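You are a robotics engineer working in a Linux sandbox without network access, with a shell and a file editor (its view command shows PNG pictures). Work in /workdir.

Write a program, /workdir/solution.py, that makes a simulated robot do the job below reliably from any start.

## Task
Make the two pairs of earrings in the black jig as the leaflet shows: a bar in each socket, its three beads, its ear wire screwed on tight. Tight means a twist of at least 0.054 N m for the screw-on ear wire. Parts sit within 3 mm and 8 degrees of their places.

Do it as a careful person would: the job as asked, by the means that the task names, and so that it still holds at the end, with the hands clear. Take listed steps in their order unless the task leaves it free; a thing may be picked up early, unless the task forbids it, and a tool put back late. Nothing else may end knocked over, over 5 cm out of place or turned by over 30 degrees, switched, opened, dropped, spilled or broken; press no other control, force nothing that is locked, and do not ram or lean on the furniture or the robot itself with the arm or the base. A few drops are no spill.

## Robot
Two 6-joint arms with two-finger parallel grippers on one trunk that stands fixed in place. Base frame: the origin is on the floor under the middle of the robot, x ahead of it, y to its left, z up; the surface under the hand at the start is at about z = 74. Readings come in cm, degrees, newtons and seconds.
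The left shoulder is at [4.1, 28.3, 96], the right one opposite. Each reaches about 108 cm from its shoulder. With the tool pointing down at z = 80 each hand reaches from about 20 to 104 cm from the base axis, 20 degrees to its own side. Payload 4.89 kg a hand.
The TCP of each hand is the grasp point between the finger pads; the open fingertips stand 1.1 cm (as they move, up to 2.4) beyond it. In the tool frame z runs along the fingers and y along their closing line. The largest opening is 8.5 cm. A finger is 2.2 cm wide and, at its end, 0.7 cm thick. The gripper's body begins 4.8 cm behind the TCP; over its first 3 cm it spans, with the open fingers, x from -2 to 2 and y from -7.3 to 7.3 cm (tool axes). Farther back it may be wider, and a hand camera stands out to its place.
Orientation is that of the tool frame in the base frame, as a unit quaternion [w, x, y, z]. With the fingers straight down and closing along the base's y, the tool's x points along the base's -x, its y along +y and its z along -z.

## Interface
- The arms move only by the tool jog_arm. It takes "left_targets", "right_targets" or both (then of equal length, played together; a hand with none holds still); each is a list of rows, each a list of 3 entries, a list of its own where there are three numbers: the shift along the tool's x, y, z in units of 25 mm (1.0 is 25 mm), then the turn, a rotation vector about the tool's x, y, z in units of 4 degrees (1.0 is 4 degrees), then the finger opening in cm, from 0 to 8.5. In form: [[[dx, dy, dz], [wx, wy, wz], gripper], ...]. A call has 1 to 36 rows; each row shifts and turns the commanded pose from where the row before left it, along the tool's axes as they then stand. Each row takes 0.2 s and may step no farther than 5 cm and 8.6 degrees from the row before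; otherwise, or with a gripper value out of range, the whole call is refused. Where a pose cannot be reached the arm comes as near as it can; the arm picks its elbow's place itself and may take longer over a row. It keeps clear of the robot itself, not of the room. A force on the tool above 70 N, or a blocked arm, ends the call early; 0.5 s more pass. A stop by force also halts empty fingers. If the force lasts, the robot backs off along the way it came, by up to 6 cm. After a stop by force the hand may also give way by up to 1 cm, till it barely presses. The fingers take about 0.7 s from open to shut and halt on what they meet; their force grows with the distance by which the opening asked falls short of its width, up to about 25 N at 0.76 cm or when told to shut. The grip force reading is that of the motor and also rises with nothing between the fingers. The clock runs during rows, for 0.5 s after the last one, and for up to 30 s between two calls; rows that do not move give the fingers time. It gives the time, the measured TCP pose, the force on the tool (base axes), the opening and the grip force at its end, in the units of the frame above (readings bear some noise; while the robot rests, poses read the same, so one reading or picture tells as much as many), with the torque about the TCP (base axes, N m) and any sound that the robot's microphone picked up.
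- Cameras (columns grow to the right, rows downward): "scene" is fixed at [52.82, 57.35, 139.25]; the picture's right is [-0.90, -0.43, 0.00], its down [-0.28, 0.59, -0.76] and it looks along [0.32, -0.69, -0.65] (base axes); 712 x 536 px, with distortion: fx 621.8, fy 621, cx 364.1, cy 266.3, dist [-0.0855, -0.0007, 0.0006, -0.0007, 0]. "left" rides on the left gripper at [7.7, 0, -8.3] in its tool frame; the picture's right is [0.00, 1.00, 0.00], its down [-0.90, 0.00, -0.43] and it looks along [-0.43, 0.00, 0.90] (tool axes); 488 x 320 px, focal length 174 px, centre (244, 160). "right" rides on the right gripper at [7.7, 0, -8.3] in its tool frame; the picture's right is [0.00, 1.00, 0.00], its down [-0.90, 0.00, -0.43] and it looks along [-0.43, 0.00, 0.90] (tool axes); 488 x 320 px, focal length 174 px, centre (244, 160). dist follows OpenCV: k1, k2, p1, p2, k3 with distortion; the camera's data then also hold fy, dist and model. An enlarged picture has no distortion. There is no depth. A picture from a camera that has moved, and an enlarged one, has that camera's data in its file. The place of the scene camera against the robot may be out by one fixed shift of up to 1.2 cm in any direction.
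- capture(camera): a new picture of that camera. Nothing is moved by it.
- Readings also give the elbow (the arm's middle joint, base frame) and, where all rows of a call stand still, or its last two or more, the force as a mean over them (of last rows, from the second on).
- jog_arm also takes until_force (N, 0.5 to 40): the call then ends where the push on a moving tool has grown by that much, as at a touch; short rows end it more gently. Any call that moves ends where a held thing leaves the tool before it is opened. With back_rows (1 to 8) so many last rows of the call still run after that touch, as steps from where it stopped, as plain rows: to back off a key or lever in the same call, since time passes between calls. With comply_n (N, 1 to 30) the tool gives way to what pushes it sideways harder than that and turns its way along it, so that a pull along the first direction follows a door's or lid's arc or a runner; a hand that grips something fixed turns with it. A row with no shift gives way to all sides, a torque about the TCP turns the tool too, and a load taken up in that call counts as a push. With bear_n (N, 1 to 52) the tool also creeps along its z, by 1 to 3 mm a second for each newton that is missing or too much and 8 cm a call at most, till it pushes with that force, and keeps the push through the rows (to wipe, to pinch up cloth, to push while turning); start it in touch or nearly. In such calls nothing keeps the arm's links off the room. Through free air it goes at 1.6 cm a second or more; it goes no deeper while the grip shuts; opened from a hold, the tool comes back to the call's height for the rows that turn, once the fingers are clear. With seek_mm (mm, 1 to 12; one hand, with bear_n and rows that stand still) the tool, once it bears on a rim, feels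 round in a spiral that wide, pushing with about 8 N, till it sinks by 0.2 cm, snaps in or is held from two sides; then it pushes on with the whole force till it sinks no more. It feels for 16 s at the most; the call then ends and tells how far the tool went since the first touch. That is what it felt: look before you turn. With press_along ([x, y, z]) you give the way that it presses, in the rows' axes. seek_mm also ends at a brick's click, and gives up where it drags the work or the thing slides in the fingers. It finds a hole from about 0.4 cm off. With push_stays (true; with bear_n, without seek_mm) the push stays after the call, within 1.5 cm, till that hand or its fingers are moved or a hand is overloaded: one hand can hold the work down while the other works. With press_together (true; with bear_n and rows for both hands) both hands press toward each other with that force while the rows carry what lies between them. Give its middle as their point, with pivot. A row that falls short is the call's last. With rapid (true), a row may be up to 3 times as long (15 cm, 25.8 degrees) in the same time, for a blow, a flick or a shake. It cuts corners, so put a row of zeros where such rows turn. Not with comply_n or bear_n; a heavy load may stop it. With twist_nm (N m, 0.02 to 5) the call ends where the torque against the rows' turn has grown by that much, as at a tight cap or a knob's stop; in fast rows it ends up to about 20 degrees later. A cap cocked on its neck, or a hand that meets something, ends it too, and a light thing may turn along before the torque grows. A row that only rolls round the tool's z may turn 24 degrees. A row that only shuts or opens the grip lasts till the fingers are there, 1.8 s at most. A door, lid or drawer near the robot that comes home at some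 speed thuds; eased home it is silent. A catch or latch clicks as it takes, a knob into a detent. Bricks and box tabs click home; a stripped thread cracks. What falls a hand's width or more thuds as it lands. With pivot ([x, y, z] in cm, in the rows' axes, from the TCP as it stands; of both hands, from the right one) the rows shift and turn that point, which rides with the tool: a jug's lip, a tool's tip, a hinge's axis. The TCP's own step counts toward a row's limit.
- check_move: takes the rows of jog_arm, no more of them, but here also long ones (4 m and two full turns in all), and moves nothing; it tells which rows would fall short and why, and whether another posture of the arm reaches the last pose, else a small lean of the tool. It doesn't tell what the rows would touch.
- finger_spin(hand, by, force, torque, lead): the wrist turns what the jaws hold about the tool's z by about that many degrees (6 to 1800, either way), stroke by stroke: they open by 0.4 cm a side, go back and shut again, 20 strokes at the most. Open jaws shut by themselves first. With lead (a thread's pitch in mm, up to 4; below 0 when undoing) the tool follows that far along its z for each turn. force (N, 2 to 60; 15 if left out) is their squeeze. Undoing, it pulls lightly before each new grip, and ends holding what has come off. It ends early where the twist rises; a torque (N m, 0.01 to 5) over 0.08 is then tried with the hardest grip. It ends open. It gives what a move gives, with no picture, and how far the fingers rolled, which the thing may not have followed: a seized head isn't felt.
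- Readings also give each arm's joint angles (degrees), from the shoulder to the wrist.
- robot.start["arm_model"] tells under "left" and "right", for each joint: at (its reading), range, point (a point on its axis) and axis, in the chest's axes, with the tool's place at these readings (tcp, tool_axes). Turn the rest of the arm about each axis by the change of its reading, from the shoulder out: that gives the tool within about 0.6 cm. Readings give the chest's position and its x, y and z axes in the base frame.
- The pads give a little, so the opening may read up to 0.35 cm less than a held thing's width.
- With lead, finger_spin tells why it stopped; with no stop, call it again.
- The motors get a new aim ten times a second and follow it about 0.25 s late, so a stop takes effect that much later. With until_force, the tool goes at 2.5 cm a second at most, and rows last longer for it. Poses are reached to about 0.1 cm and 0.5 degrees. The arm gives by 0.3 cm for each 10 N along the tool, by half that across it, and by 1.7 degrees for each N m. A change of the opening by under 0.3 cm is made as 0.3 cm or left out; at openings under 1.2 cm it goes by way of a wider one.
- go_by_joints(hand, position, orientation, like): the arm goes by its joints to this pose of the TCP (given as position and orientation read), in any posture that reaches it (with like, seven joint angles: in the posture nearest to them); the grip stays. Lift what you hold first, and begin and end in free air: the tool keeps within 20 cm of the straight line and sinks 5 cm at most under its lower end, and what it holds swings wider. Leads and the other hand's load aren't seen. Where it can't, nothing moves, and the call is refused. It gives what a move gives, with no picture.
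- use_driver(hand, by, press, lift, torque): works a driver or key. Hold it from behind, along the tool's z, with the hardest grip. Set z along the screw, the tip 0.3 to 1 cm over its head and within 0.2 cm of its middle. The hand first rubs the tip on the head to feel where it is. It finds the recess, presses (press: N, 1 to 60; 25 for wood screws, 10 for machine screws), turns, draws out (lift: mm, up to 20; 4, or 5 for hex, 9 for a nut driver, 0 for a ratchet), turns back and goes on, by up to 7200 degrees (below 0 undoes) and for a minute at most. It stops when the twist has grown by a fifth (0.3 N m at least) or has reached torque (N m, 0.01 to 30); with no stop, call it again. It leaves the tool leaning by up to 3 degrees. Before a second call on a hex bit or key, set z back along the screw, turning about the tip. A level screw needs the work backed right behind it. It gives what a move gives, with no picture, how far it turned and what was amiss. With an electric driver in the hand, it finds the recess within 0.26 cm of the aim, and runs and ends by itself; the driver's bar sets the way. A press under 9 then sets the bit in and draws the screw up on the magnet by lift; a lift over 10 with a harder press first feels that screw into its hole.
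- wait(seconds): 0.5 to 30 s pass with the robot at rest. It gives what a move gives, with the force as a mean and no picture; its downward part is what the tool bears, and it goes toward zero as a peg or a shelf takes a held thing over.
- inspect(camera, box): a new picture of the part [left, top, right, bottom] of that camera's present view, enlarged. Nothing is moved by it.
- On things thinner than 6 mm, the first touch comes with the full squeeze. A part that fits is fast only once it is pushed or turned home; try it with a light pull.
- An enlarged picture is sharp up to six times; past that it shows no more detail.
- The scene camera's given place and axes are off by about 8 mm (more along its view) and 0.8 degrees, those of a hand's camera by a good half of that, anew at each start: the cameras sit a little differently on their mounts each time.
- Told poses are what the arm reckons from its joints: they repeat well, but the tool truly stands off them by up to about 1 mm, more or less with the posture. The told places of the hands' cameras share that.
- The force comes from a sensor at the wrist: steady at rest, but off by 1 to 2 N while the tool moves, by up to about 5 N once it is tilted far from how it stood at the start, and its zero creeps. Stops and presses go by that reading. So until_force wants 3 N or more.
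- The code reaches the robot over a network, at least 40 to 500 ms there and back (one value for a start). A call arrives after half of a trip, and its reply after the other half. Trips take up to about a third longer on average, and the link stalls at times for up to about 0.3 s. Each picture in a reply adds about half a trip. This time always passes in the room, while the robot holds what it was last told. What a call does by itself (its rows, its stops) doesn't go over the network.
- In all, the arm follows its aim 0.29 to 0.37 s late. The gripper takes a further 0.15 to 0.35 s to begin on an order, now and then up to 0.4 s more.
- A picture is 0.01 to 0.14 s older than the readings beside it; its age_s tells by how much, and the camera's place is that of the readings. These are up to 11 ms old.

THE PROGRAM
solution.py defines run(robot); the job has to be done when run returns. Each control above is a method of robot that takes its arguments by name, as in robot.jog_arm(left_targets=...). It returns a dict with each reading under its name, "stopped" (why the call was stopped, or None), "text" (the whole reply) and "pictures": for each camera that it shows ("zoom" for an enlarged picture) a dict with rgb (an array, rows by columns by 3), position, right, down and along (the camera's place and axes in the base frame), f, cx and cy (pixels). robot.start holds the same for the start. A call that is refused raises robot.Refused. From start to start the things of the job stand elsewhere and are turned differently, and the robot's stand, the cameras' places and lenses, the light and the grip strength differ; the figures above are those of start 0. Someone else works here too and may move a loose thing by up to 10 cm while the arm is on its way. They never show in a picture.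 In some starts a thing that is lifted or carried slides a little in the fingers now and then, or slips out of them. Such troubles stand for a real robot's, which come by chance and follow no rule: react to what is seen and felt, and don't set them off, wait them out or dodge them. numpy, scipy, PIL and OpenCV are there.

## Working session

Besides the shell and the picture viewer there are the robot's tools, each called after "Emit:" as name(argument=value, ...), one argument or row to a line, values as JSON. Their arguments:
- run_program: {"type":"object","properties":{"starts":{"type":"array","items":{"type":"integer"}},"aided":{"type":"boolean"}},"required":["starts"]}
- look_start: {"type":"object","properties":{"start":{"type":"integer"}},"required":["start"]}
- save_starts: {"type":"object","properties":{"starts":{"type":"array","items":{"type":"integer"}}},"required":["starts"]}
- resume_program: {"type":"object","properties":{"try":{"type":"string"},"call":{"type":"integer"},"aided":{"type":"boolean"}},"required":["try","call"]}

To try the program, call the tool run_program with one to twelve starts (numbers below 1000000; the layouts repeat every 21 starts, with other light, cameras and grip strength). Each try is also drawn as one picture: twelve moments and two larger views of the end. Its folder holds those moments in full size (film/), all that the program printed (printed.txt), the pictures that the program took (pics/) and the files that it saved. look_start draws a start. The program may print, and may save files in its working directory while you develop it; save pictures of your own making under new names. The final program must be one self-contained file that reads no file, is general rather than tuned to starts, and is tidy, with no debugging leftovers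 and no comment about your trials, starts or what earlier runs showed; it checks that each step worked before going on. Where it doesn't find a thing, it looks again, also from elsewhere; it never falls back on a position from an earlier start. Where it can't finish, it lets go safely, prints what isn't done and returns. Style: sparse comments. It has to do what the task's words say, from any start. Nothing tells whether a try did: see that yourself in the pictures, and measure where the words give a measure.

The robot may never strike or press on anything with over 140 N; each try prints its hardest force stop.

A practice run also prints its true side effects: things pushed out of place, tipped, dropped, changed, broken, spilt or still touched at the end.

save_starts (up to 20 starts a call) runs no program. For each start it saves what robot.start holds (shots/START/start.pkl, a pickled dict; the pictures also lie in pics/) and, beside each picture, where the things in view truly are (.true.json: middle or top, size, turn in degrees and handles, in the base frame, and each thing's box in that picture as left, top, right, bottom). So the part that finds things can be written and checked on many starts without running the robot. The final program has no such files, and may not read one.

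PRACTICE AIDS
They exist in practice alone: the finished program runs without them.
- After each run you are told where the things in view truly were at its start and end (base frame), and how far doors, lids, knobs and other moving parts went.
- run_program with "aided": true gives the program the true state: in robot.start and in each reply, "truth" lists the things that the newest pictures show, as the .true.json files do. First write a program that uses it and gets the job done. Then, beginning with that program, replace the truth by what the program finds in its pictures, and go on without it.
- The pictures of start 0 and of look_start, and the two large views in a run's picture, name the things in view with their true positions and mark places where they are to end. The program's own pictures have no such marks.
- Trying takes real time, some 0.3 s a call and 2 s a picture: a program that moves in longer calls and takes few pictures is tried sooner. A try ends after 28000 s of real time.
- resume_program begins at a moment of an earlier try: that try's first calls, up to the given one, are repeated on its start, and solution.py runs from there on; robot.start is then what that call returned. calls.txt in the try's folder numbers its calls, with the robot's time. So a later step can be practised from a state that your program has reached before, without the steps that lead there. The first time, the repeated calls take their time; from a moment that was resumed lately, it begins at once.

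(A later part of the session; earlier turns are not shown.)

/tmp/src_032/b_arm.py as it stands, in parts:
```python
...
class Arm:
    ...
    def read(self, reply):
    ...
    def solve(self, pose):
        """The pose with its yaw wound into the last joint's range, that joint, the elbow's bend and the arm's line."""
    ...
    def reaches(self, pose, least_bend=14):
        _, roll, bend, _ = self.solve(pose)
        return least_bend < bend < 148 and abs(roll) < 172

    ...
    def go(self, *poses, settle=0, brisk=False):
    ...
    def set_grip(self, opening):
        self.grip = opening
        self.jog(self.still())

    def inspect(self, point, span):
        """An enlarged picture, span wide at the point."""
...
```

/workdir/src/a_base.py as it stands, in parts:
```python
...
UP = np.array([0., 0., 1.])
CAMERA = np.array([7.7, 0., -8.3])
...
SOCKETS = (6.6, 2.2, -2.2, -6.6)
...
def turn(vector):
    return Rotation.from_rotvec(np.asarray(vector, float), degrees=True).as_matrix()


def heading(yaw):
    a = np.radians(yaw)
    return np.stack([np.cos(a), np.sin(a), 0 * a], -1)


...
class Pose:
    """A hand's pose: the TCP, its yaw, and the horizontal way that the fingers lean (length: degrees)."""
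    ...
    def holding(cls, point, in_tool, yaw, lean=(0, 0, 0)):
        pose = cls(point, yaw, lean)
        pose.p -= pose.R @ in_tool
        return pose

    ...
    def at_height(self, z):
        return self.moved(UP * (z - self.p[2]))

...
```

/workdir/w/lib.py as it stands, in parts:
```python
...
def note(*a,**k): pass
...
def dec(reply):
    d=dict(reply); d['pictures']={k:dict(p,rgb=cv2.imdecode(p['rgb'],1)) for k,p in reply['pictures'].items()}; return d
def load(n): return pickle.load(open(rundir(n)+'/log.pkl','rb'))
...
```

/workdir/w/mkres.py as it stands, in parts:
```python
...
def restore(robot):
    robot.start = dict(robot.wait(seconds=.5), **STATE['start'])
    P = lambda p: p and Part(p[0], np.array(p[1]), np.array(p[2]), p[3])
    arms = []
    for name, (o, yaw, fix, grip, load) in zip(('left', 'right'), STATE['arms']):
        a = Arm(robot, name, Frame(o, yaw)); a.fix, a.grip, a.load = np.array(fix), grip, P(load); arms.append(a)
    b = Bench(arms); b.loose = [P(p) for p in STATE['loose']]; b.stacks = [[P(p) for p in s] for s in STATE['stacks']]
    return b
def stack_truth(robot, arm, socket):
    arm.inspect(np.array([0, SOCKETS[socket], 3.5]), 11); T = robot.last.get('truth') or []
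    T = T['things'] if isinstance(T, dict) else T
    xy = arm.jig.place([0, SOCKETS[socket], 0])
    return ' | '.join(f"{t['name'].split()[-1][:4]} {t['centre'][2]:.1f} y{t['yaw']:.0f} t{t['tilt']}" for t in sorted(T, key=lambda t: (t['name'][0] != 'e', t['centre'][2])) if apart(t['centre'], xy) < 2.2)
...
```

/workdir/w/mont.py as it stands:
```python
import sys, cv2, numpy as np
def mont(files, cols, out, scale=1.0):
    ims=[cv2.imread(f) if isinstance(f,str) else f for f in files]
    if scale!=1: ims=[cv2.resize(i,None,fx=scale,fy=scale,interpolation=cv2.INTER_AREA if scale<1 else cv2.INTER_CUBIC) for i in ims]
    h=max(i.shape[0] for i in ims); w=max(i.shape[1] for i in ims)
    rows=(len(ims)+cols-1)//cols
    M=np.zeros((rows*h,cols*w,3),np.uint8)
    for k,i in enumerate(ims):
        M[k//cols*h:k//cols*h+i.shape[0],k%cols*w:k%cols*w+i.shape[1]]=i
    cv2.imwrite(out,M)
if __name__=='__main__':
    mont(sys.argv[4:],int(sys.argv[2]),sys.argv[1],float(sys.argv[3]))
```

```bash
cd /workdir; cat w/calls.py w/pcs.py w/showfit.py w/truth.py w/lib.py; cat dev/wrap.py; ls runs/034_start3; grep -n "" runs/034_start3/notes.txt | awk -F: '{print}' | grep -E "^\S*\s*\[?(58[0-9]|59[0-9]|6[0-2][0-9])" | cut -c1-220 | head -60
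```

```text
exec(open('/workdir/w/lib.py').read())
r=sys.argv[1].split('_'); L=[l for l in load((int(r[0]),int(r[1]))) if l[0]!='tag']
for i in range(int(sys.argv[2]),int(sys.argv[3])+1):
    n,kw,d=L[i]
    if n=='inspect': print(i,'inspect'); continue
    arm='left' if 'left_targets' in kw else 'right'; rows=kw.get(arm+'_targets',[])
    extra={k:v for k,v in kw.items() if 'targets' not in k and v}
    print(i,arm[0],len(rows),'g',rows[-1][2],extra or '','t',d['time_s'],np.array(d[arm+'_position']),'F',np.array(d[arm+'_wrist_force']),'M',np.array(d[arm+'_moment']),'o',d[arm+'_opening'],d['stopped'] or '',[l for l in d['text'].splitlines() if 'sound' in l.lower() or 'hear' in l.lower()] or '')
# pcs.py cols scale run_start:call ...
import sys,glob,cv2; sys.path.insert(0,'/workdir/w')
from mont import mont
ims=[]
for a in sys.argv[3:]:
    r,cs=a.split(':'); n,s=r.split('_'); d=f'/workdir/runs/{int(n):03d}_start{s}'
    calls=[int(l.split()[0]) for l in open(d+'/calls.txt') if l.split() and l.split()[-1] in('inspect','capture')]
    files=sorted(f for f in glob.glob(d+'/pics/*.png') if '/000_' not in f)
    m=dict(zip(calls,files))
    for c in map(int,cs.split(',')):
        c=min(m,key=lambda k:abs(k-c)); im=cv2.resize(cv2.imread(m[c]),(488,320)); cv2.putText(im,f's{s} {c}',(4,22),0,.8,(0,0,255),2); ims.append(im)
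mont(ims,int(sys.argv[1]),'/workdir/w/m1.png',float(sys.argv[2]))
# showfit.py cols run_start:call,... : overlay expected (red) and found (green) of the 're' notes
exec(open('/workdir/w/lib.py').read())
ims=[]
for a in sys.argv[2:]:
    r,cs=a.split(':'); n=tuple(map(int,r.split('_'))); want=set(map(int,cs.split(','))); i=-1; cal={}; last=None
    for name,kw,d in load(n):
        if name!='tag':
            i+=1
            if name=='inspect': last=(i,kw,d)
        elif 'origin' in kw: cal[d[1]]=(Frame(kw['origin'],kw['yaw']),kw['fix'])
        elif 'found' in kw and last[0] in want:
            v=View(dec(last[2])['pictures']['zoom'],*cal[last[1]['camera']]); nm,c,R=kw['part']; sh=KINDS[nm].shape; im=bgr(v)
            for (cc,RR),col in (((c,R),(0,0,255)),(kw['found'],(0,255,0))):
                for u in sh.seen(v,cc,RR)[1]: cv2.circle(im,tuple(np.round(u*16).astype(int).tolist()),14,col,-1,cv2.LINE_AA,4)
            im=cv2.resize(im,(488,320)); cv2.putText(im,f's{n[1]} {last[0]} {d[2]}',(4,22),0,.7,(0,0,255),2); ims.append(im)
mont(ims,int(sys.argv[1]),'/workdir/w/m1.png',.95)
exec(open('/workdir/w/lib.py').read())
r=sys.argv[1].split('_'); L=[l for l in load((int(r[0]),int(r[1]))) if l[0]!='tag']
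xy=np.array(eval(sys.argv[4])); last=None
for i in range(int(sys.argv[2]),min(int(sys.argv[3])+1,len(L))):
    n,kw,d=L[i]
    T=d.get('truth') or []
    T=T['things'] if isinstance(T,dict) else T
    s=' | '.join(f"{t['name'].split()[-1][:4]} {t['centre'][0]:.1f},{t['centre'][1]:.1f},{t['centre'][2]:.1f} y{t['yaw']:.0f} t{t['tilt']}" for t in sorted(T,key=lambda t:(t['name'][0]!='e',t['centre'][2])) if apart(t['centre'][:2],xy)<2.2)
    if s and s!=last: print(i,n[:3],s)
    last=s or last
import pickle,sys,time,glob,json,os
sys.path.insert(0,'/workdir/w')
from mont import mont
for _f in sorted(glob.glob('/workdir/src/*.py')): exec(compile(open(_f).read(),_f,'exec'))
def note(*a,**k): pass
np.set_printoptions(precision=2,suppress=True,linewidth=200)
def rundir(n): return glob.glob(f'/workdir/runs/{n:03d}_*' if isinstance(n,int) else f'/workdir/runs/{n[0]:03d}_start{n[1]}')[0]
def dec(reply):
    d=dict(reply); d['pictures']={k:dict(p,rgb=cv2.imdecode(p['rgb'],1)) for k,p in reply['pictures'].items()}; return d
def load(n): return pickle.load(open(rundir(n)+'/log.pkl','rb'))
def tagged(n):
    "(tag args, tag kw, View, last pose reply) for each picture"
    cal={};tag=None;last=None;out=[]
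    for name,kw,r in load(n):
        if name=='tag':
            tag=(r,kw)
            if 'origin' in kw: cal[r[1]]=(Frame(kw['origin'],kw['yaw']),kw['fix'])
        elif name in('inspect',):
            if kw['camera'] in cal:
                v=View(dec(r)['pictures']['zoom'],*cal[kw['camera']]); v.frame=cal[kw['camera']][0]; v.truth=r.get('truth'); v.cam=kw['camera']; v.reply=last
                out.append((tag[0],tag[1],v))
        else: last=r
    return out
def bgr(v): return np.ascontiguousarray(v.rgb[...,::-1])
def groups(runs):
    "close looks grouped per spot"
    out=[]
    for n in runs:
        key=None
        for t,k,v in tagged(n):
            if t[0]!='close': continue
            if 'spot' not in k:
                nm=k['thing']['name']; k['spot']=(v.frame.local(k['thing']['centre']),1,'silver' if 'rond' in nm else nm.split()[1])
            kk=tuple(k['spot'][0])
            if kk!=key: out.append(dict(run=n,spot=k['spot'],thing=k['thing'],views=[])); key=kk
            out[-1]['views'].append(v)
    return out
def draw(shape,v,c,R,size=2.4,out=280,text=''):
    u0=v.pixel(c+R@(shape.points.max(0)+shape.points.min(0))/2); k=out/(size*v.scale(c))
    M=np.array([[k,0,out/2-k*u0[0]],[0,k,out/2-k*u0[1]]]); im=cv2.warpAffine(bgr(v),M,(out,out),flags=cv2.INTER_CUBIC)
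    for u in shape.seen(v,c,R)[1]: cv2.circle(im,tuple(np.round((M@np.r_[u,1])*16).astype(int).tolist()),14,(0,255,0),-1,cv2.LINE_AA,4)
    cv2.putText(im,text,(2,14),0,.5,(0,0,255),1); return im
class Stub:
    def __init__(s,start): s.start=start
_starts={}
def bench_of(n,st):
    if n not in _starts:
        _starts[n]=pickle.load(open(f'/workdir/shots/{n[1]%21}/start.pkl','rb'))
        f=rundir(n)+'/start.pkl'
        if not os.path.exists(f): pickle.dump({k:v for k,v in load(n)[0][2].items() if k!='pictures'},open(f,'wb'))
        _starts[n]=pickle.load(open(f,'rb'))
    P=lambda p:p and Part(p[0],np.array(p[1]),np.array(p[2]),p[3]); arms=[]
    for name,(o,yaw,fix,grip,ld) in zip(('left','right'),st['arms']):
        a=Arm(Stub(_starts[n]),name,Frame(o,yaw)); a.fix,a.grip,a.load=np.array(fix),grip,P(ld); arms.append(a)
    b=Bench(arms); b.loose=[P(p) for p in st['loose']]; b.stacks=[[P(p) for p in s] for s in st['stacks']]; b.tight=set(st['tight']); return b
def states(n):
    f=rundir(n)+'/states.pkl'
    if not os.path.exists(f): pickle.dump([l[1]['state'] for l in load(n) if l[0]=='tag' and 'state' in l[1]],open(f,'wb'))
    return pickle.load(open(f,'rb'))
def ex_views(g):
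    vs=[]; J=Frame(*g['cal'][:2])
    for i,cam,p,r in g['pics']:
        v=View(dict(p,rgb=cv2.imdecode(p['rgb'],1)),J,g['cal'][2]); w,x,y,z=r[cam+'_orientation']; R=J.R.T@Rotation.from_quat([x,y,z,w]).as_matrix()
        for box,side in product(hand_boxes(r[cam+'_opening'])[:3],(1,-1)): v.hide(corners(box)*[1,side,1]@R.T+J.local(r[cam+'_position']),2)
        vs.append(v)
    return vs


import pickle as _pk, time as _tm, traceback as _tb
class _Rec:
    def __init__(s, robot):
        s.r, s.start, s.Refused, s.log = robot, robot.start, robot.Refused, []
        s.add('start', {}, robot.start)
    def add(s, name, kw, reply):
        d = dict(reply, real=_tm.time())
        d['pictures'] = {k: dict(p, rgb=cv2.imencode('.png', np.asarray(p['rgb']), [cv2.IMWRITE_PNG_COMPRESSION, 1])[1]) for k, p in (reply.get('pictures') or {}).items()}
        s.log.append((name, kw, d))
    def tag(s, *a, **k):
        s.log.append(('tag', k, a))
    def __getattr__(s, name):
        def call(**kw):
            reply = getattr(s.r, name)(**kw)
            s.add(name, kw, reply)
            s.last = reply
            return reply
        return call
_NOTES = []
def note(*a, quiet=False, **k):
    text = ' '.join(str(x) for x in a)
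    n = sum(l[0] != 'tag' for l in REC.log) - 1 if hasattr(REC, 'add') else REC.i - 1
    REC.tag(*[x if isinstance(x, (str, int, float, np.ndarray)) else str(x) for x in a], **k)
    _NOTES.append(f'{n} {text}')
    if not quiet or not hasattr(REC, 'add'): print(n, text)
_run = run
def run(robot):
    global REC
    np.set_printoptions(precision=2, suppress=True, linewidth=200)
    REC = _Rec(robot)
    t0 = _tm.time()
    try:
        _run(REC)
    except Exception:
        print(_tb.format_exc()[-1500:])
    finally:
        open('notes.txt', 'w').write('\n'.join(_NOTES) + '\n')
        _pk.dump(REC.log, open('log.pkl', 'wb'))
        print('calls', sum(l[0] != 'tag' for l in REC.log), 'real', round(_tm.time() - t0), 'cpu', round(_tm.process_time()))
calls.txt
film
film.png
log.pkl
notes.txt
pics
printed.txt
solution.py
284:584   re wire 0.77 [-0.07  0.07 -0.01] 0
285:584 plan wire 2 right [-15.88 -25.22  -1.13] lies 87 tilt 0 [2.7  0.46 2.02] 1.9500000000000002 5.6 None t 1021.2
286:587   re wire 0.88 [-0.05  0.01 -0.  ] 0
287:590 grip wire right 0.11 [0.01 0.05 0.05]
288:591 LAY DOWN wire 2
289:600   ex wire 0.3 [-8.06 -0.39 -1.15] 0
290:600   ex rondelle 0.46 [-8.03  0.47 -1.31] 93
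291:600 not there wire [-9.48 -0.05 -1.14]
292:606   ex rondelle 0.59 [-7.68  0.4  -1.15] 0
293:606   ex wire 0.7 [-7.6   0.46 -1.18] 0
294:606 spot [-7.6 -0. ] None wire
295:606 plan wire 2 right [-7.6   0.46 -1.18] lies 0 tilt 0 [0.   0.   2.06] 2.5 1.1 (15, 0) t 1061.1
296:608   re wire 0.79 [-0.   -0.03  0.  ] 0
297:611 grip wire right 1.19 [-0.03 -0.02 -0.03]
298:614   re wire 0.65 [0.02 0.03 0.13] 0
299:614 held 0.65 [-0.02  0.02 -0.13] [ 0.   -0.04]
300:615   re teal 0.7 [ 0.1  -0.02  0.01] 0
301:619   push True 0.2 [ 1.01 -0.99  1.  ]
302:619   push True 0.2 [ 1.01 -0.99  1.  ]
303:619 push wire True 0.2 [-0.02 -0.02] [ 1.01 -0.99  1.  ]
304:621   re wire 0.67 [-0.01  0.07  0.02] 0
305:621 held 0.67 [-0.    0.07 -0.02] [-0.01  0.05]
306:622   re teal 0.41 [0.62 0.03 0.09] 0
307:623   re rondelle 0.27 [ 0.31 -0.03  0.04] 0
308:623 LAY DOWN wire 2
```

```bash
cd /workdir; python3 w/calls.py 34_3 614 626; python3 w/calls.py 34_12 640 660; awk '$1>=636 && $1<=665' runs/034_start12/notes.txt | cut -c1-200; python3 w/pcs.py 3 .9 34_3:614,615,621,622,623 34_12:645,646,652,653
```

```text
614 inspect
615 inspect
616 r 2 g 0.0  t 1075.6 [84.31 -7.34 84.28] F [ 0.8 -0.8  0.1] M [0.11 0.12 0.02] o 1.19  
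617 r 1 g 0.0  t 1076.6 [84.37 -7.45 84.31] F [ 0.9 -0.9  0.1] M [0.13 0.15 0.03] o 1.19  
618 r 1 g 0.0  t 1077.6 [84.25 -7.43 84.32] F [ 1.4 -0.9  0. ] M [0.13 0.22 0.02] o 1.19  
619 r 14 g 0.0 {'until_force': 4} t 1080.5 [84.27 -7.43 83.87] F [ 1. -1.  1.] M [0.22 0.25 0.04] o 1.19 stopped in row 11 (right hand): the force on the tool changed by as much as was asked; the commanded pose now lies on the row's line, as far along as the tool got 
620 r 1 g 0.0  t 1081.5 [84.2  -7.48 84.88] F [ 0.9 -0.9 -1.1] M [0.13 0.15 0.  ] o 1.19  
621 inspect
622 inspect
623 inspect
624 r 9 g 0.0  t 1085.2 [75.03 -5.05 81.59] F [ 1.1 -0.6 33.5] M [0.09 0.23 0.03] o 1.19  
625 r 1 g 0.0  t 1086.2 [75.28 -5.02 81.41] F [ 1.  -2.7 59.5] M [0.1  0.14 0.04] o 1.3  
626 r 11 g 0.0 {'until_force': 4} t 1087.7 [75.57 -5.   81.64] F [ 0.6 -0.5  7.5] M [0.15 0.19 0.03] o 1.22 stopped in row 4 (right hand): the force on the tool changed by as much as was asked; the commanded pose now lies on the row's line, as far along as the tool got 
640 r 14 g 0.0 {'until_force': 4} t 1331.8 [77.28 -2.9  82.79] F [0.  3.6 4.3] M [-0.69 -0.01 -0.14] o 1.2 stopped in row 8 (right hand): the force on the tool changed by as much as was asked; the commanded pose now lies on the row's line, as far along as the tool got 
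641 r 1 g 0.0  t 1333.0 [77.25 -2.91 83.58] F [0.2 4.1 2.2] M [-0.73 -0.01 -0.14] o 1.2  
642 inspect
643 inspect
644 r 2 g 0.0  t 1335.8 [77.23 -2.75 83.1 ] F [-0.1  4.   2.6] M [-0.75 -0.04 -0.16] o 1.2  
645 r 14 g 0.0 {'until_force': 4} t 1338.8 [77.17 -2.71 82.52] F [-0.3  4.7  3.7] M [-0.63  0.03 -0.09] o 1.16 stopped in row 11 (right hand): the force on the tool changed by as much as was asked; the commanded pose now lies on the row's line, as far along as the tool got 
646 r 1 g 2.76  t 1340.5 [77.18 -2.72 82.51] F [0.1 4.2 2.8] M [-0.78 -0.02 -0.14] o 2.76  
647 r 5 g 2.76  t 1342.5 [76.99 -3.99 87.48] F [0.  3.9 2.5] M [-0.74 -0.03 -0.15] o 2.76  
648 inspect
649 r 4 g 2.76 {'rapid': True} t 1345.0 [77.41 -0.   92.32] F [-0.4  1.   1.4] M [-0.28 -0.12 -0.09] o 2.76  
650 inspect
651 r 6 g 2.76 {'rapid': True} t 1347.8 [76.66 -0.38 92.37] F [-1.1 -1.2  1.8] M [ 0.06 -0.28 -0.17] o 2.76  
652 inspect
653 r 10 g 2.76 {'rapid': True} t 1351.6 [78.04 -0.35 92.44] F [0.5 3.4 1.4] M [-0.51  0.12 -0.21] o 2.76  
654 inspect
655 r 5 g 2.76 {'rapid': True} t 1354.3 [97.09 -1.6  86.07] F [0.5 2.6 1.2] M [-0.39  0.12 -0.18] o 2.76  
656 inspect
657 r 3 g 2.76 {'rapid': True} t 1356.5 [93.5  -4.07 81.9 ] F [0.5 1.4 1.1] M [-0.21  0.09 -0.08] o 2.76  
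658 inspect
659 r 12 g 2.76 {'rapid': True} t 1362.8 [ 48.13 -39.83 104.07] F [-0.7  0.3  1.1] M [-0.03 -0.12 -0.05] o 2.76  
660 l 15 g 2.7 {'rapid': True} t 1367.0 [84.62  8.41 91.15] F [1.4 0.8 0.7] M [-0.06  0.2   0.  ] o 2.72  
636   re wire 0.86 [0.01 0.12 0.01] 0
636 held 0.86 [-0.    0.12 -0.02] [-0.01  0.05]
637   re teal 0.71 [-0.02 -0.02 -0.04] 0
640   push True 0.39 [ 3.6  -0.01  4.3 ]
640   push True 0.39 [ 3.6  -0.01  4.3 ]
640 push wire True 0.39 [-0.06 -0.04] [ 3.6  -0.01  4.3 ]
642   re wire 0.85 [-0.02 -0.02  0.02] 0
642 held 0.85 [-0.   -0.03 -0.03] [-0.04  0.01]
643   re teal 0.67 [-0.01 -0.   -0.03] 0
645   push True 0.12 [4.7  0.29 3.7 ]
645   push True 0.12 [4.7  0.29 3.7 ]
645 push wire True 0.12 [0.1  0.01] [4.7  0.29 3.7 ]
648   re wire 0.34 [ 0.23 -0.35  0.3 ] 0
650   re wire 0.28 [0.02 0.16 0.  ] 0
652   re wire 0.3 [-0.19  0.33  0.03] 0
654   re wire 0.34 [-0.01 -0.41  0.06] 0
654 TROUBLE wire 2 <run_path>.Trouble: the wire did not stay in its place None 2.76
658   ex wire 0.12 [ -3.08 -20.92  -1.42] 0
658   ex rondelle 0.18 [ -1.77 -18.79  -1.34] 45
661 spot [ 5.5 -4. ] teal teal
661 spot [ 4.5 -6.3] purple purple
665   ex rondelle 0.64 [ 3.89 -7.81 -1.12] 91
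665   ex wire 0.56 [ 3.75 -7.82 -1.  ] 94
```

View /workdir/w/m1.png

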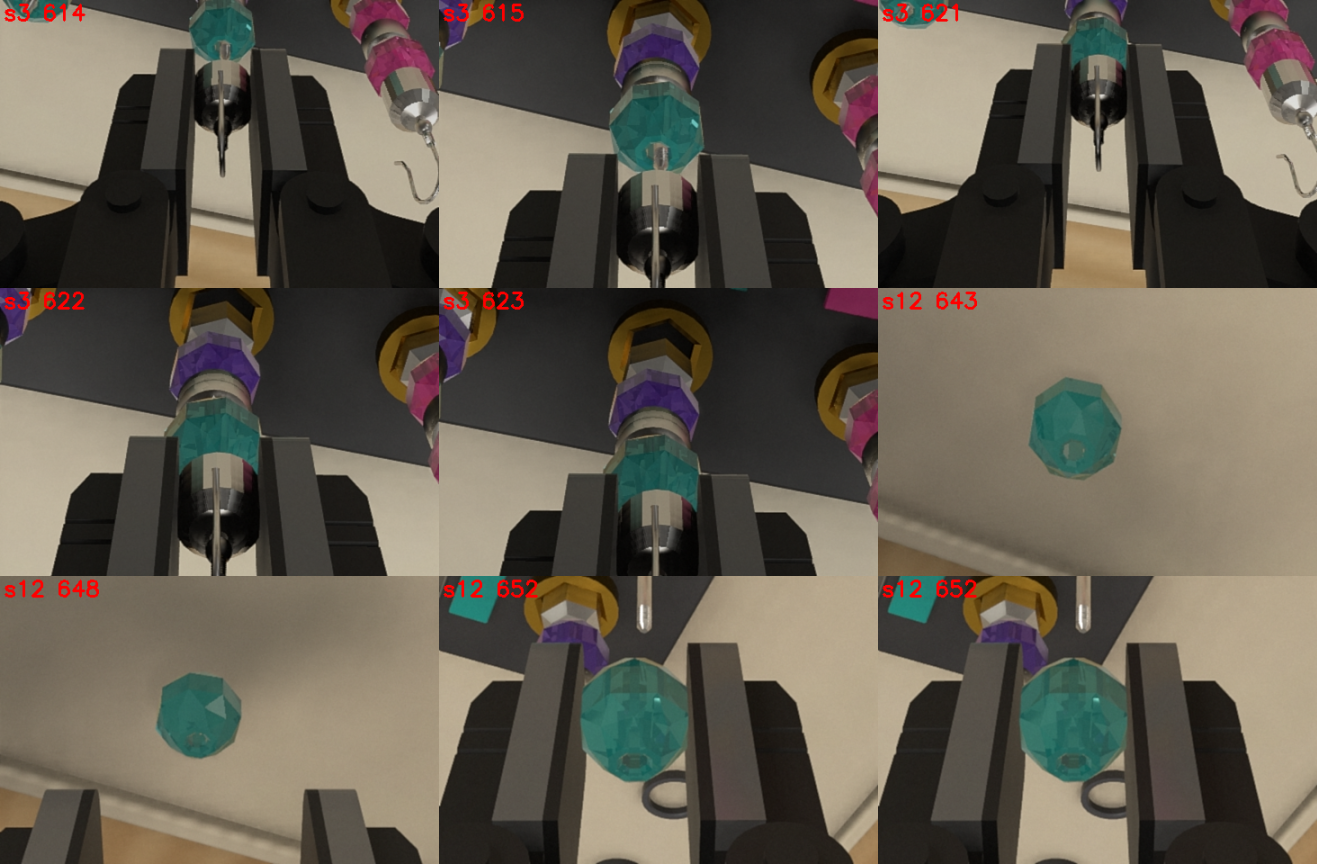

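```bash
cd /workdir; cat > w/pcs.py <<'E'
# pcs.py cols scale run_start:call ...
exec(open('/workdir/w/lib.py').read())
ims=[]
for a in sys.argv[3:]:
    r,cs=a.split(':'); n=tuple(map(int,r.split('_'))); L=[l for l in load(n) if l[0]!='tag']
    m={i:l for i,l in enumerate(L) if l[0] in('inspect','capture')}
    for c in map(int,cs.split(',')):
        c=min(m,key=lambda k:abs(k-c)); p=list(dec(m[c][2])['pictures'].values())[0]
        im=cv2.resize(np.ascontiguousarray(p['rgb'][...,::-1]),(488,320)); cv2.putText(im,f's{n[1]} {c}',(4,22),0,.8,(0,0,255),2); ims.append(im)
mont(ims,int(sys.argv[1]),'/workdir/w/m1.png',float(sys.argv[2]))
E
python3 w/pcs.py 3 .9 34_12:636,637,642,643,648,650; python3 w/truth.py 34_12 630 655 "(77.3,-0.8)"; grep -h "push wire" runs/03[24]_*/notes.txt | awk '{print $4,$5}' | sort -k2 -n | tr '\n' ';'
```

```text
630 ins bar 77.4,-0.8,78.8 y0 t0 | bico 77.4,-0.9,77.9 y68 t0 | rond 77.4,-0.9,79.1 y-149 t0 | bico 77.5,-0.8,80.3 y-46 t0
640 jog bar 77.4,-0.8,78.8 y0 t0 | bico 77.4,-0.9,77.9 y68 t0 | rond 77.4,-0.9,79.1 y-149 t0 | bico 77.5,-0.9,80.3 y-46 t0
641 jog bar 77.4,-0.8,78.8 y-1 t0 | bico 77.4,-0.8,77.9 y69 t0 | rond 77.4,-0.8,79.1 y-146 t0 | bico 77.4,-0.9,80.3 y-45 t0
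645 jog bar 77.4,-0.8,78.8 y0 t1 | bico 77.4,-0.8,77.9 y70 t2 | rond 77.5,-0.8,79.1 y-145 t2 | bico 77.4,-0.7,80.3 y-44 t2
646 jog bar 77.7,-0.7,78.8 y0 t8 | bico 77.7,-0.8,78.0 y71 t8 | rond 77.8,-0.7,79.1 y-145 t8 | bico 78.0,-0.6,80.3 y-44 t8
True 0.03;True 0.04;True 0.05;True 0.06;True 0.07;True 0.07;True 0.08;True 0.08;True 0.08;True 0.09;True 0.09;True 0.09;True 0.09;True 0.09;True 0.1;True 0.1;True 0.1;True 0.1;True 0.1;True 0.1;True 0.11;True 0.11;True 0.11;True 0.11;True 0.11;True 0.11;True 0.12;True 0.12;True 0.12;True 0.12;True 0.12;True 0.12;True 0.13;True 0.13;True 0.13;True 0.13;True 0.14;True 0.15;True 0.16;True 0.2;True 0.28;True 0.3;True 0.35;True 0.39;
```

View /workdir/w/m1.png

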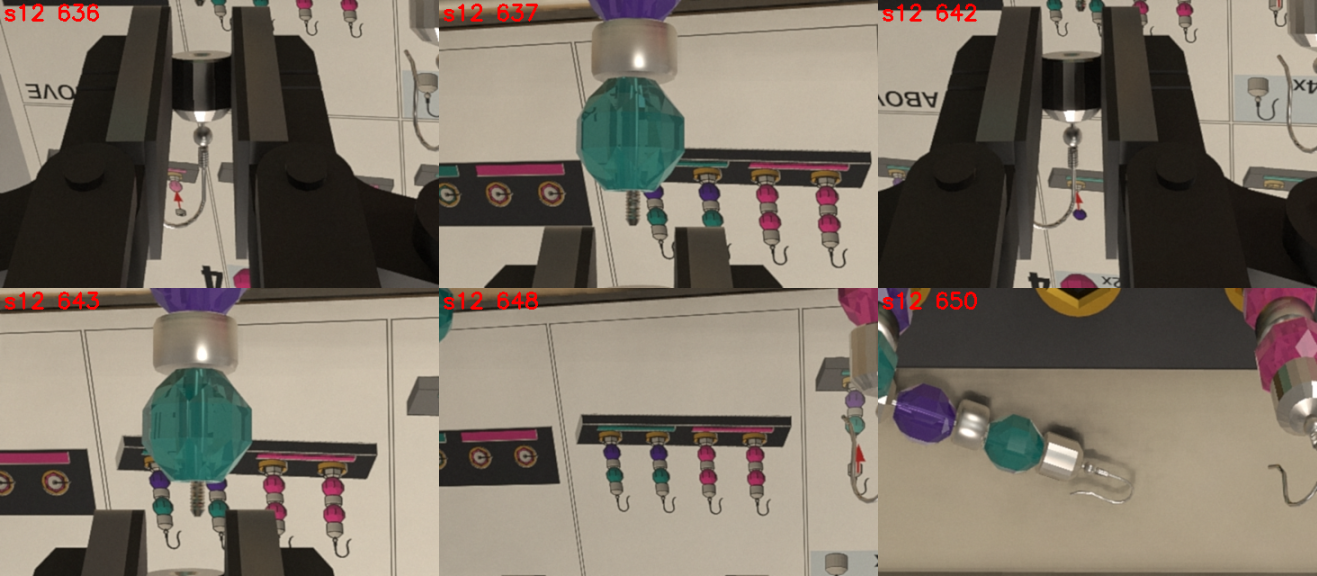

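```bash
cd /workdir; cat w/mkres.py build.py; cat dev/state.py | cut -c1-300; cat dev/exp.py; cat w/replay.py | head -50; cat w/states.py; awk '$1>=625 && $1<=636' runs/034_start12/notes.txt | cut -c1-200; sed -n 640,650p runs/034_start12/calls.txt
```

```text
# mkres.py 28_0 N : writes dev/state.py with the program's state after call N
import sys,pickle,base64,zlib; sys.path.insert(0,'/workdir/w')
import replay as rp, numpy as np
r=tuple(map(int,sys.argv[1].split('_'))); N=int(sys.argv[2])
init=rp.Replay.__init__
def cut(s,n): init(s,n); s.log=s.log[:N+1]
rp.Replay.__init__=cut
import io,contextlib
with contextlib.redirect_stdout(io.StringIO()) as o: g,fr=rp.replay(r)
print(o.getvalue()[-300:]); print(list(fr))
b=fr['run']['bench']; P=lambda p:p and (p.name,p.centre.tolist(),p.R.tolist(),p.seen)
st=g['REC'].start
S=dict(start={k:st[k] for k in ('arm_model','chest position')},arms=[(a.jig.origin.tolist(),float(a.jig.yaw),a.fix.tolist(),float(a.grip),P(a.load)) for a in b.arms],loose=[P(p) for p in b.loose],stacks=[[P(p) for p in s] for s in b.stacks])
open('/workdir/dev/state.py','w').write('\nSTATE = '+repr(S)+'''
def restore(robot):
    robot.start = dict(robot.wait(seconds=.5), **STATE['start'])
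    P = lambda p: p and Part(p[0], np.array(p[1]), np.array(p[2]), p[3])
    arms = []
    for name, (o, yaw, fix, grip, load) in zip(('left', 'right'), STATE['arms']):
        a = Arm(robot, name, Frame(o, yaw)); a.fix, a.grip, a.load = np.array(fix), grip, P(load); arms.append(a)
    b = Bench(arms); b.loose = [P(p) for p in STATE['loose']]; b.stacks = [[P(p) for p in s] for s in STATE['stacks']]
    return b
def stack_truth(robot, arm, socket):
    arm.inspect(np.array([0, SOCKETS[socket], 3.5]), 11); T = robot.last.get('truth') or []
    T = T['things'] if isinstance(T, dict) else T
    xy = arm.jig.place([0, SOCKETS[socket], 0])
    return ' | '.join(f"{t['name'].split()[-1][:4]} {t['centre'][2]:.1f} y{t['yaw']:.0f} t{t['tilt']}" for t in sorted(T, key=lambda t: (t['name'][0] != 'e', t['centre'][2])) if apart(t['centre'], xy) < 2.2)
''')
import sys,glob,os
src=''.join(open(f).read() for f in sorted(glob.glob('/workdir/src/*.py')))
if len(sys.argv)==1:
    src=''.join(l for l in src.splitlines(True) if '#DBG' not in l)
else:
    src+='\nONLY = %s\n'%os.environ.get('ONLY','(0,1,2,3)')
for extra in sys.argv[1:]:
    src+=open(f'/workdir/dev/{extra}.py').read()
open('/workdir/solution.py','w').write(src)
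compile(src,'solution.py','exec')
print(len(src.splitlines()),'lines')

STATE = {'start': {'arm_model': {'left': {'at': [7.85, 0.14, 0.0, 106.01, 106.15, 90.0, 7.86], 'range': [[-170.0, 170.0], [-95.0, 112.0], [0.0, 0.0], [2.0, 164.0], [-66.0, 273.0], [-170.0, 170.0], [-175.0, 175.0]], 'point': [[6.0, 42.0, 0.0], [4.12, 28.33, 0.0], [4.12, 28.33, 0.0], [6.01, 41.29, 42.
def restore(robot):
    robot.start = dict(robot.wait(seconds=.5), **STATE['start'])
    P = lambda p: p and Part(p[0], np.array(p[1]), np.array(p[2]), p[3])
    arms = []
    for name, (o, yaw, fix, grip, load) in zip(('left', 'right'), STATE['arms']):
        a = Arm(robot, name, Frame(o, yaw)); a.fix, a.grip, a.load = np.array(fix), grip, P(load); arms.append(a)
    b = Bench(arms); b.loose = [P(p) for p in STATE['loose']]; b.stacks = [[P(p) for p in s] for s in STATE['stacks']]
    return b
def stack_truth(robot, arm, socket):
    arm.inspect(np.array([0, SOCKETS[socket], 3.5]), 11); T = robot.last.get('truth') or []
    T = T['things'] if isinstance(T, dict) else T
    xy = arm.jig.place([0, SOCKETS[socket], 0])
    return ' | '.join(f"{t['name'].split()[-1][:4]} {t['centre'][2]:.1f} y{t['yaw']:.0f} t{t['tilt']}" for t in sorted(T, key=lambda t: (t['name'][0] != 'e', t['centre'][2])) if apart(t['centre'], xy) < 2.2)

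def run(robot):
    global PINCH
    jig = find_jig(robot)
    bench = Bench([Arm(robot, name, jig) for name in ('left', 'right')])
    for arm in bench.arms:
        calibrate(bench, arm)
    survey(bench)
    coin = int(np.asarray(robot.start['pictures']['scene']['rgb']).sum())
    def desc(p): return p and (p.name, p.centre, p.R[:, 2], p.R[:, 0])
    bench.stacks[1] = [Part(n[1], place_of(k, 1), np.eye(3)) for k, (n, _) in enumerate(STEPS[:4])]
    full = bench.stacks[1]
    for part in [p for p in bench.loose if p.name == 'wire']:
        g = plan(bench, part, 1, [])
        if g and g.seat: continue
        coin += 1
        note('WIRE', desc(part), g and round(g.width, 2))
        try:
            if g is None or coin % 2:
                drag(bench, part)
            else:
                PINCH = 9
                pick(bench, part, g); note('picked', g.arm.opening)
                lay_down(bench, g.arm, g.pose.lean @ heading(g.pose.yaw)); part = bench.loose[-1]; note('laid', desc(part))
            found = examine(bench, part.centre, 'wire')
            bench.loose.remove(part)
            if found: bench.loose.append(found)
            g = found and plan(bench, found, 1, [])
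            note('AFTER', desc(found), g and (round(g.cost, 1), bool(g.seat)))
        except (Trouble, LookupError) as t:
            note('TROUBLE', t)
            for a in bench.arms: a.load = None
    todo = [p for p in bench.loose if p.name == 'rondelle'] + [p for p in bench.loose if p.name in HUES][:5]
    for k, part in enumerate(todo):
        PINCH = (9, .5, .33)[(k + coin) % 3]
        bench.stacks[1] = full[:2 if part.name == 'rondelle' else 1]
        try:
            if not part.seen:
                found = examine(bench, part.centre, part.name); bench.loose.remove(part)
                if not found: continue
                part = found; bench.loose.append(part)
            g = plan(bench, part, 1, [])
            if g is None or k == 8:
                note('PART', desc(part)); drag(bench, part); note('AFTER', desc(examine(bench, part.centre, part.name))); continue
            arm = g.arm
            note('pinch', PINCH, round(g.pose.lean @ heading(g.pose.yaw)), quiet=True)
            pick(bench, part, g)
            here = arm.pose
            arm.go(here.moved([0, 0, 3]), here.moved([-3, 0, 3]), here.moved(UP * 1), settle=1)
            review_load(arm)
            arm.shift(-2.6 * UP); arm.feel(-1.5 * UP)
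            bench.loose.append(let_go(arm))
        except (Trouble, LookupError) as t:
            note('TROUBLE', part.name, PINCH, t)
            for a in bench.arms: a.load = None
            if k > 3: break
    withdraw(bench)
import pickle,sys,glob,cv2,numpy as np,os
def rundir(n): return glob.glob(f'/workdir/runs/{n:03d}_*' if isinstance(n,int) else f'/workdir/runs/{n[0]:03d}_start{n[1]}')[0]
class End(BaseException): pass
class Replay:
    class Refused(Exception): pass
    def __init__(s,n):
        s.log=[l for l in pickle.load(open(rundir(n)+'/log.pkl','rb')) if l[0]!='tag']; s.i=1; s.start=s.dec(s.log[0][2])
    def dec(s,reply):
        d=dict(reply); d['pictures']={k:dict(p,rgb=cv2.imdecode(p['rgb'],1)) for k,p in reply['pictures'].items()}; return d
    def tag(s,*a,**k): pass
    def __getattr__(s,name):
        def call(**kw):
            if s.i>=len(s.log) or s.log[s.i][0]!=name: raise End(f'call {s.i} {name}')
            s.i+=1; s.last=s.dec(s.log[s.i-1][2]); return s.last
        return call
def replay(n,src=None):
    g={}; f=src or rundir(n)+'/solution.py'
    exec(compile(open(f).read(),f,'exec'),g); np.set_printoptions(precision=2,suppress=True,linewidth=200)
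    r=Replay(n); g['REC']=r
    try: g.get('_run',g['run'])(r)
    except BaseException as e:
        tb=e.__traceback__; fr=[]
        while tb: fr.append(tb.tb_frame); tb=tb.tb_next
        print('END',repr(e),r.i); return g,{f.f_code.co_name:f.f_locals for f in fr}
    return g,{}
import sys,pickle,io,contextlib; sys.path.insert(0,'/workdir/w')
import replay as rp
def state(b):
    P=lambda p:p and (p.name,p.centre.tolist(),p.R.tolist(),p.seen)
    return dict(arms=[(a.jig.origin.tolist(),float(a.jig.yaw),a.fix.tolist(),float(a.grip),P(a.load)) for a in b.arms],loose=[P(p) for p in b.loose],stacks=[[P(p) for p in s] for s in b.stacks],tight=sorted(b.tight))
for a in sys.argv[1:]:
    r=tuple(map(int,a.split('_'))); g={}; f=rp.rundir(r)+'/solution.py'
    exec(compile(open(f).read(),f,'exec'),g); R=rp.Replay(r); g['REC']=R; out=[]
    plan=g['plan']
    def spy(bench,part,socket,tried):
        out.append(dict(state(bench),call=R.i-1,part=bench.loose.index(part),socket=socket)); return plan(bench,part,socket,tried)
    g['plan']=spy
    with contextlib.redirect_stdout(io.StringIO()):
        try: g['_run'](R)
        except BaseException as e: pass
    pickle.dump(out,open(rp.rundir(r)+'/states.pkl','wb')); print(a,len(out),R.i,len(R.log),flush=True)
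627   re wire 0.78 [-0.03  0.06 -0.01] 0
627 plan wire 2 right [ -2.75 -19.81  -1.1 ] lies 85 tilt -28 [-0.5   0.    2.18] 2.5 4.9 (-12, 57) t 1298.9
630   re wire 0.71 [ 0.08 -0.05 -0.  ] 0
633 grip wire right 1.2 [-0.   -0.07 -0.02]
636   re wire 0.86 [0.01 0.12 0.01] 0
636 held 0.86 [-0.    0.12 -0.02] [-0.01  0.05]
640 1331.8 s jog_arm
641 1333.0 s jog_arm
642 1333.4 s inspect
643 1334.1 s inspect
644 1335.8 s jog_arm
645 1338.8 s jog_arm
646 1340.5 s jog_arm
647 1342.5 s jog_arm
648 1342.9 s inspect
649 1345.0 s jog_arm
650 1345.4 s inspect
```

```bash
cd /workdir; time python3 w/mkres.py 34_12 645; cat > dev/exp.py <<'E'

def run(robot):
    bench = restore(robot); left, arm = bench.arms
    note('pose', arm.p, arm.pose.yaw, arm.pose.lean, arm.R)
    def tr(tag):
        note(tag, arm.opening, arm.force, stack_truth(robot, arm, 2))
    tr('start')
    c = np.array([0, SOCKETS[2], 6.])
    left.grip = 8
    for yaw, tilt in ((-90, 45),):
        pose = Pose.holding(c, CAMERA + 16 * turn([0, -10, 0]) @ UP, -90, 25 * heading(-90))
        note(left.reaches(pose), left.solve(pose)[1:3], pose.p)
        left.go(left.solve(pose)[0].at_height(24), left.solve(pose)[0])
    left.inspect(c, 7)
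    for g in (1.5, 1.8, 2.2, 2.76):
        arm.set_grip(g); tr(g); left.inspect(c, 7)
E
python3 build.py state exp wrap
```

```text
 was None 3.72
645 not there wire [ 7.28 28.14 -1.92]
645 plan wire 1 right [ -9.31 -11.84  -1.11] lies 90 tilt 0 [-0.5   0.    1.93] 2.5 1.5 None t 1061.3
645 LAY DOWN wire 1
645 tight 14 7 0.18 1.25 t 1290.9
645 push wire True 0.39 [-0.06 -0.04] [ 3.6  -0.01  4.3 ]
END End('call 646 jog_arm') 646

['replay', 'run', 'assemble', 'add_part', 'insert', 'let_go', 'set_grip', 'jog', 'call']
1524 lines
real	1m1.841s
user	1m4.053s
sys	0m1.663s
```

Emit:
resume_program(
  try="runs/034_start12",
  call=645,
  aided=true,
)

```text
start 12: the program ran to its end; ended at 1358 s after 16 calls; force stops 0; side effects: ew hook3 is still touched; picture: runs/035_start12/film.png
truly, at the start (base frame, cm): earring bar middle [61.7, 4.7, 77.6], turned 0.0 degrees; chunky pink bicone middle [69.7, -12.9, 75.6], turned 65.0 degrees; silver rondelle middle [63.4, -14.0, 75.2], turned -1.0 degrees; chunky pink bicone middle [85.1, -8.1, 75.6], turned 102.0 degrees; earring bar middle [57.1, 4.7, 77.6], turned 0.0 degrees; chunky pink bicone middle [62.7, -9.5, 75.6], turned 71.0 degrees; silver rondelle middle [53.8, -13.2, 75.2], turned 148.0 degrees; chunky pink bicone middle [46.4, -0.7, 74.8], turned -94.0 degrees; earring bar middle [88.7, 4.7, 77.6], turned 0.0 degrees; chunky purple bicone middle [90.1, -17.1, 75.6], turned 81.0 degrees; silver rondelle middle [63.0, -6.1, 75.2], turned -115.0 degrees; chunky teal bicone middle [94.9, -19.7, 74.8], turned 64.0 degrees; earring bar middle [93.3, 4.7, 77.6], turned 0.0 degrees; chunky purple bicone middle [107.0, -9.3, 74.8], turned -60.0 degrees; silver rondelle middle [86.0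, -15.7, 75.2], turned -142.0 degrees; chunky teal bicone middle [98.5, -11.6, 75.6], turned -57.0 degrees
truly, at the end (base frame, cm): earring bar middle [73.0, -0.8, 78.8], turned -5.0 degrees; chunky pink bicone middle [68.6, -0.8, 80.3], turned 93.0 degrees; silver rondelle middle [73.0, -0.8, 79.1], turned -11.0 degrees; chunky pink bicone middle [73.0, -0.9, 80.3], turned 175.0 degrees; earring bar middle [68.6, -0.8, 78.8], turned -5.0 degrees; chunky pink bicone middle [73.0, -0.9, 77.9], turned 26.0 degrees; silver rondelle middle [77.8, -0.6, 79.1], turned -145.0 degrees; chunky pink bicone middle [68.5, -0.8, 77.9], turned -62.0 degrees; earring bar middle [77.7, -0.7, 78.8], turned 0.0 degrees; chunky purple bicone middle [77.7, -0.8, 78.0], turned 71.0 degrees; silver rondelle middle [68.6, -0.8, 79.1], turned -49.0 degrees; chunky teal bicone middle [81.8, -0.7, 80.3], turned 0.0 degrees; earring bar middle [81.8, -0.8, 78.8], turned -2.0 degrees; chunky purple bicone middle [81.8, -0.7, 77.9], turned 21.0 degrees; silver rondelle middle [81.8, -0.7, 79.1], turned 135.0 degrees; chunky teal bicone middle [78.0, -0.6, 80.3], turned -44.0 degrees
1 pose [-1.96 -2.    6.02] -7.066950492020183 [57.44 -7.25 -0.  ] [[-0.53  0.12  0.84]
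 [ 0.06  0.99 -0.11]
 [-0.85 -0.   -0.53]]
2 start 1.16 [4.7  0.49 3.7 ] bar 78.8 y0 t1 | bico 77.9 y70 t1 | rond 79.1 y-145 t1 | bico 80.3 y-44 t1
2 True (np.float64(21.931822404399597), np.float64(70.45845670676432)) [ 0.   -3.51 14.84]
6 1.5 1.48 [ 4.2  -0.01  2.9 ] bar 78.8 y1 t3 | bico 77.9 y71 t3 | rond 79.1 y-144 t3 | bico 80.3 y-43 t3
9 1.8 1.76 [4.4  0.09 2.7 ] bar 78.8 y0 t4 | bico 77.9 y71 t4 | rond 79.1 y-144 t4 | bico 80.3 y-43 t4
12 2.2 2.16 [4.1  0.19 2.7 ] bar 78.8 y0 t5 | bico 77.9 y71 t5 | rond 79.1 y-145 t5 | bico 80.3 y-44 t5
15 2.76 2.76 [4.1  0.09 2.3 ] bar 78.8 y0 t8 | bico 78.0 y71 t8 | rond 79.1 y-145 t8 | bico 80.3 y-44 t8
calls 17 real 65 cpu 2
```

```bash
cd /workdir; python3 w/pcs.py 3 .9 35_12:2,5,8,11,14,16
```

```text
(no output)
```

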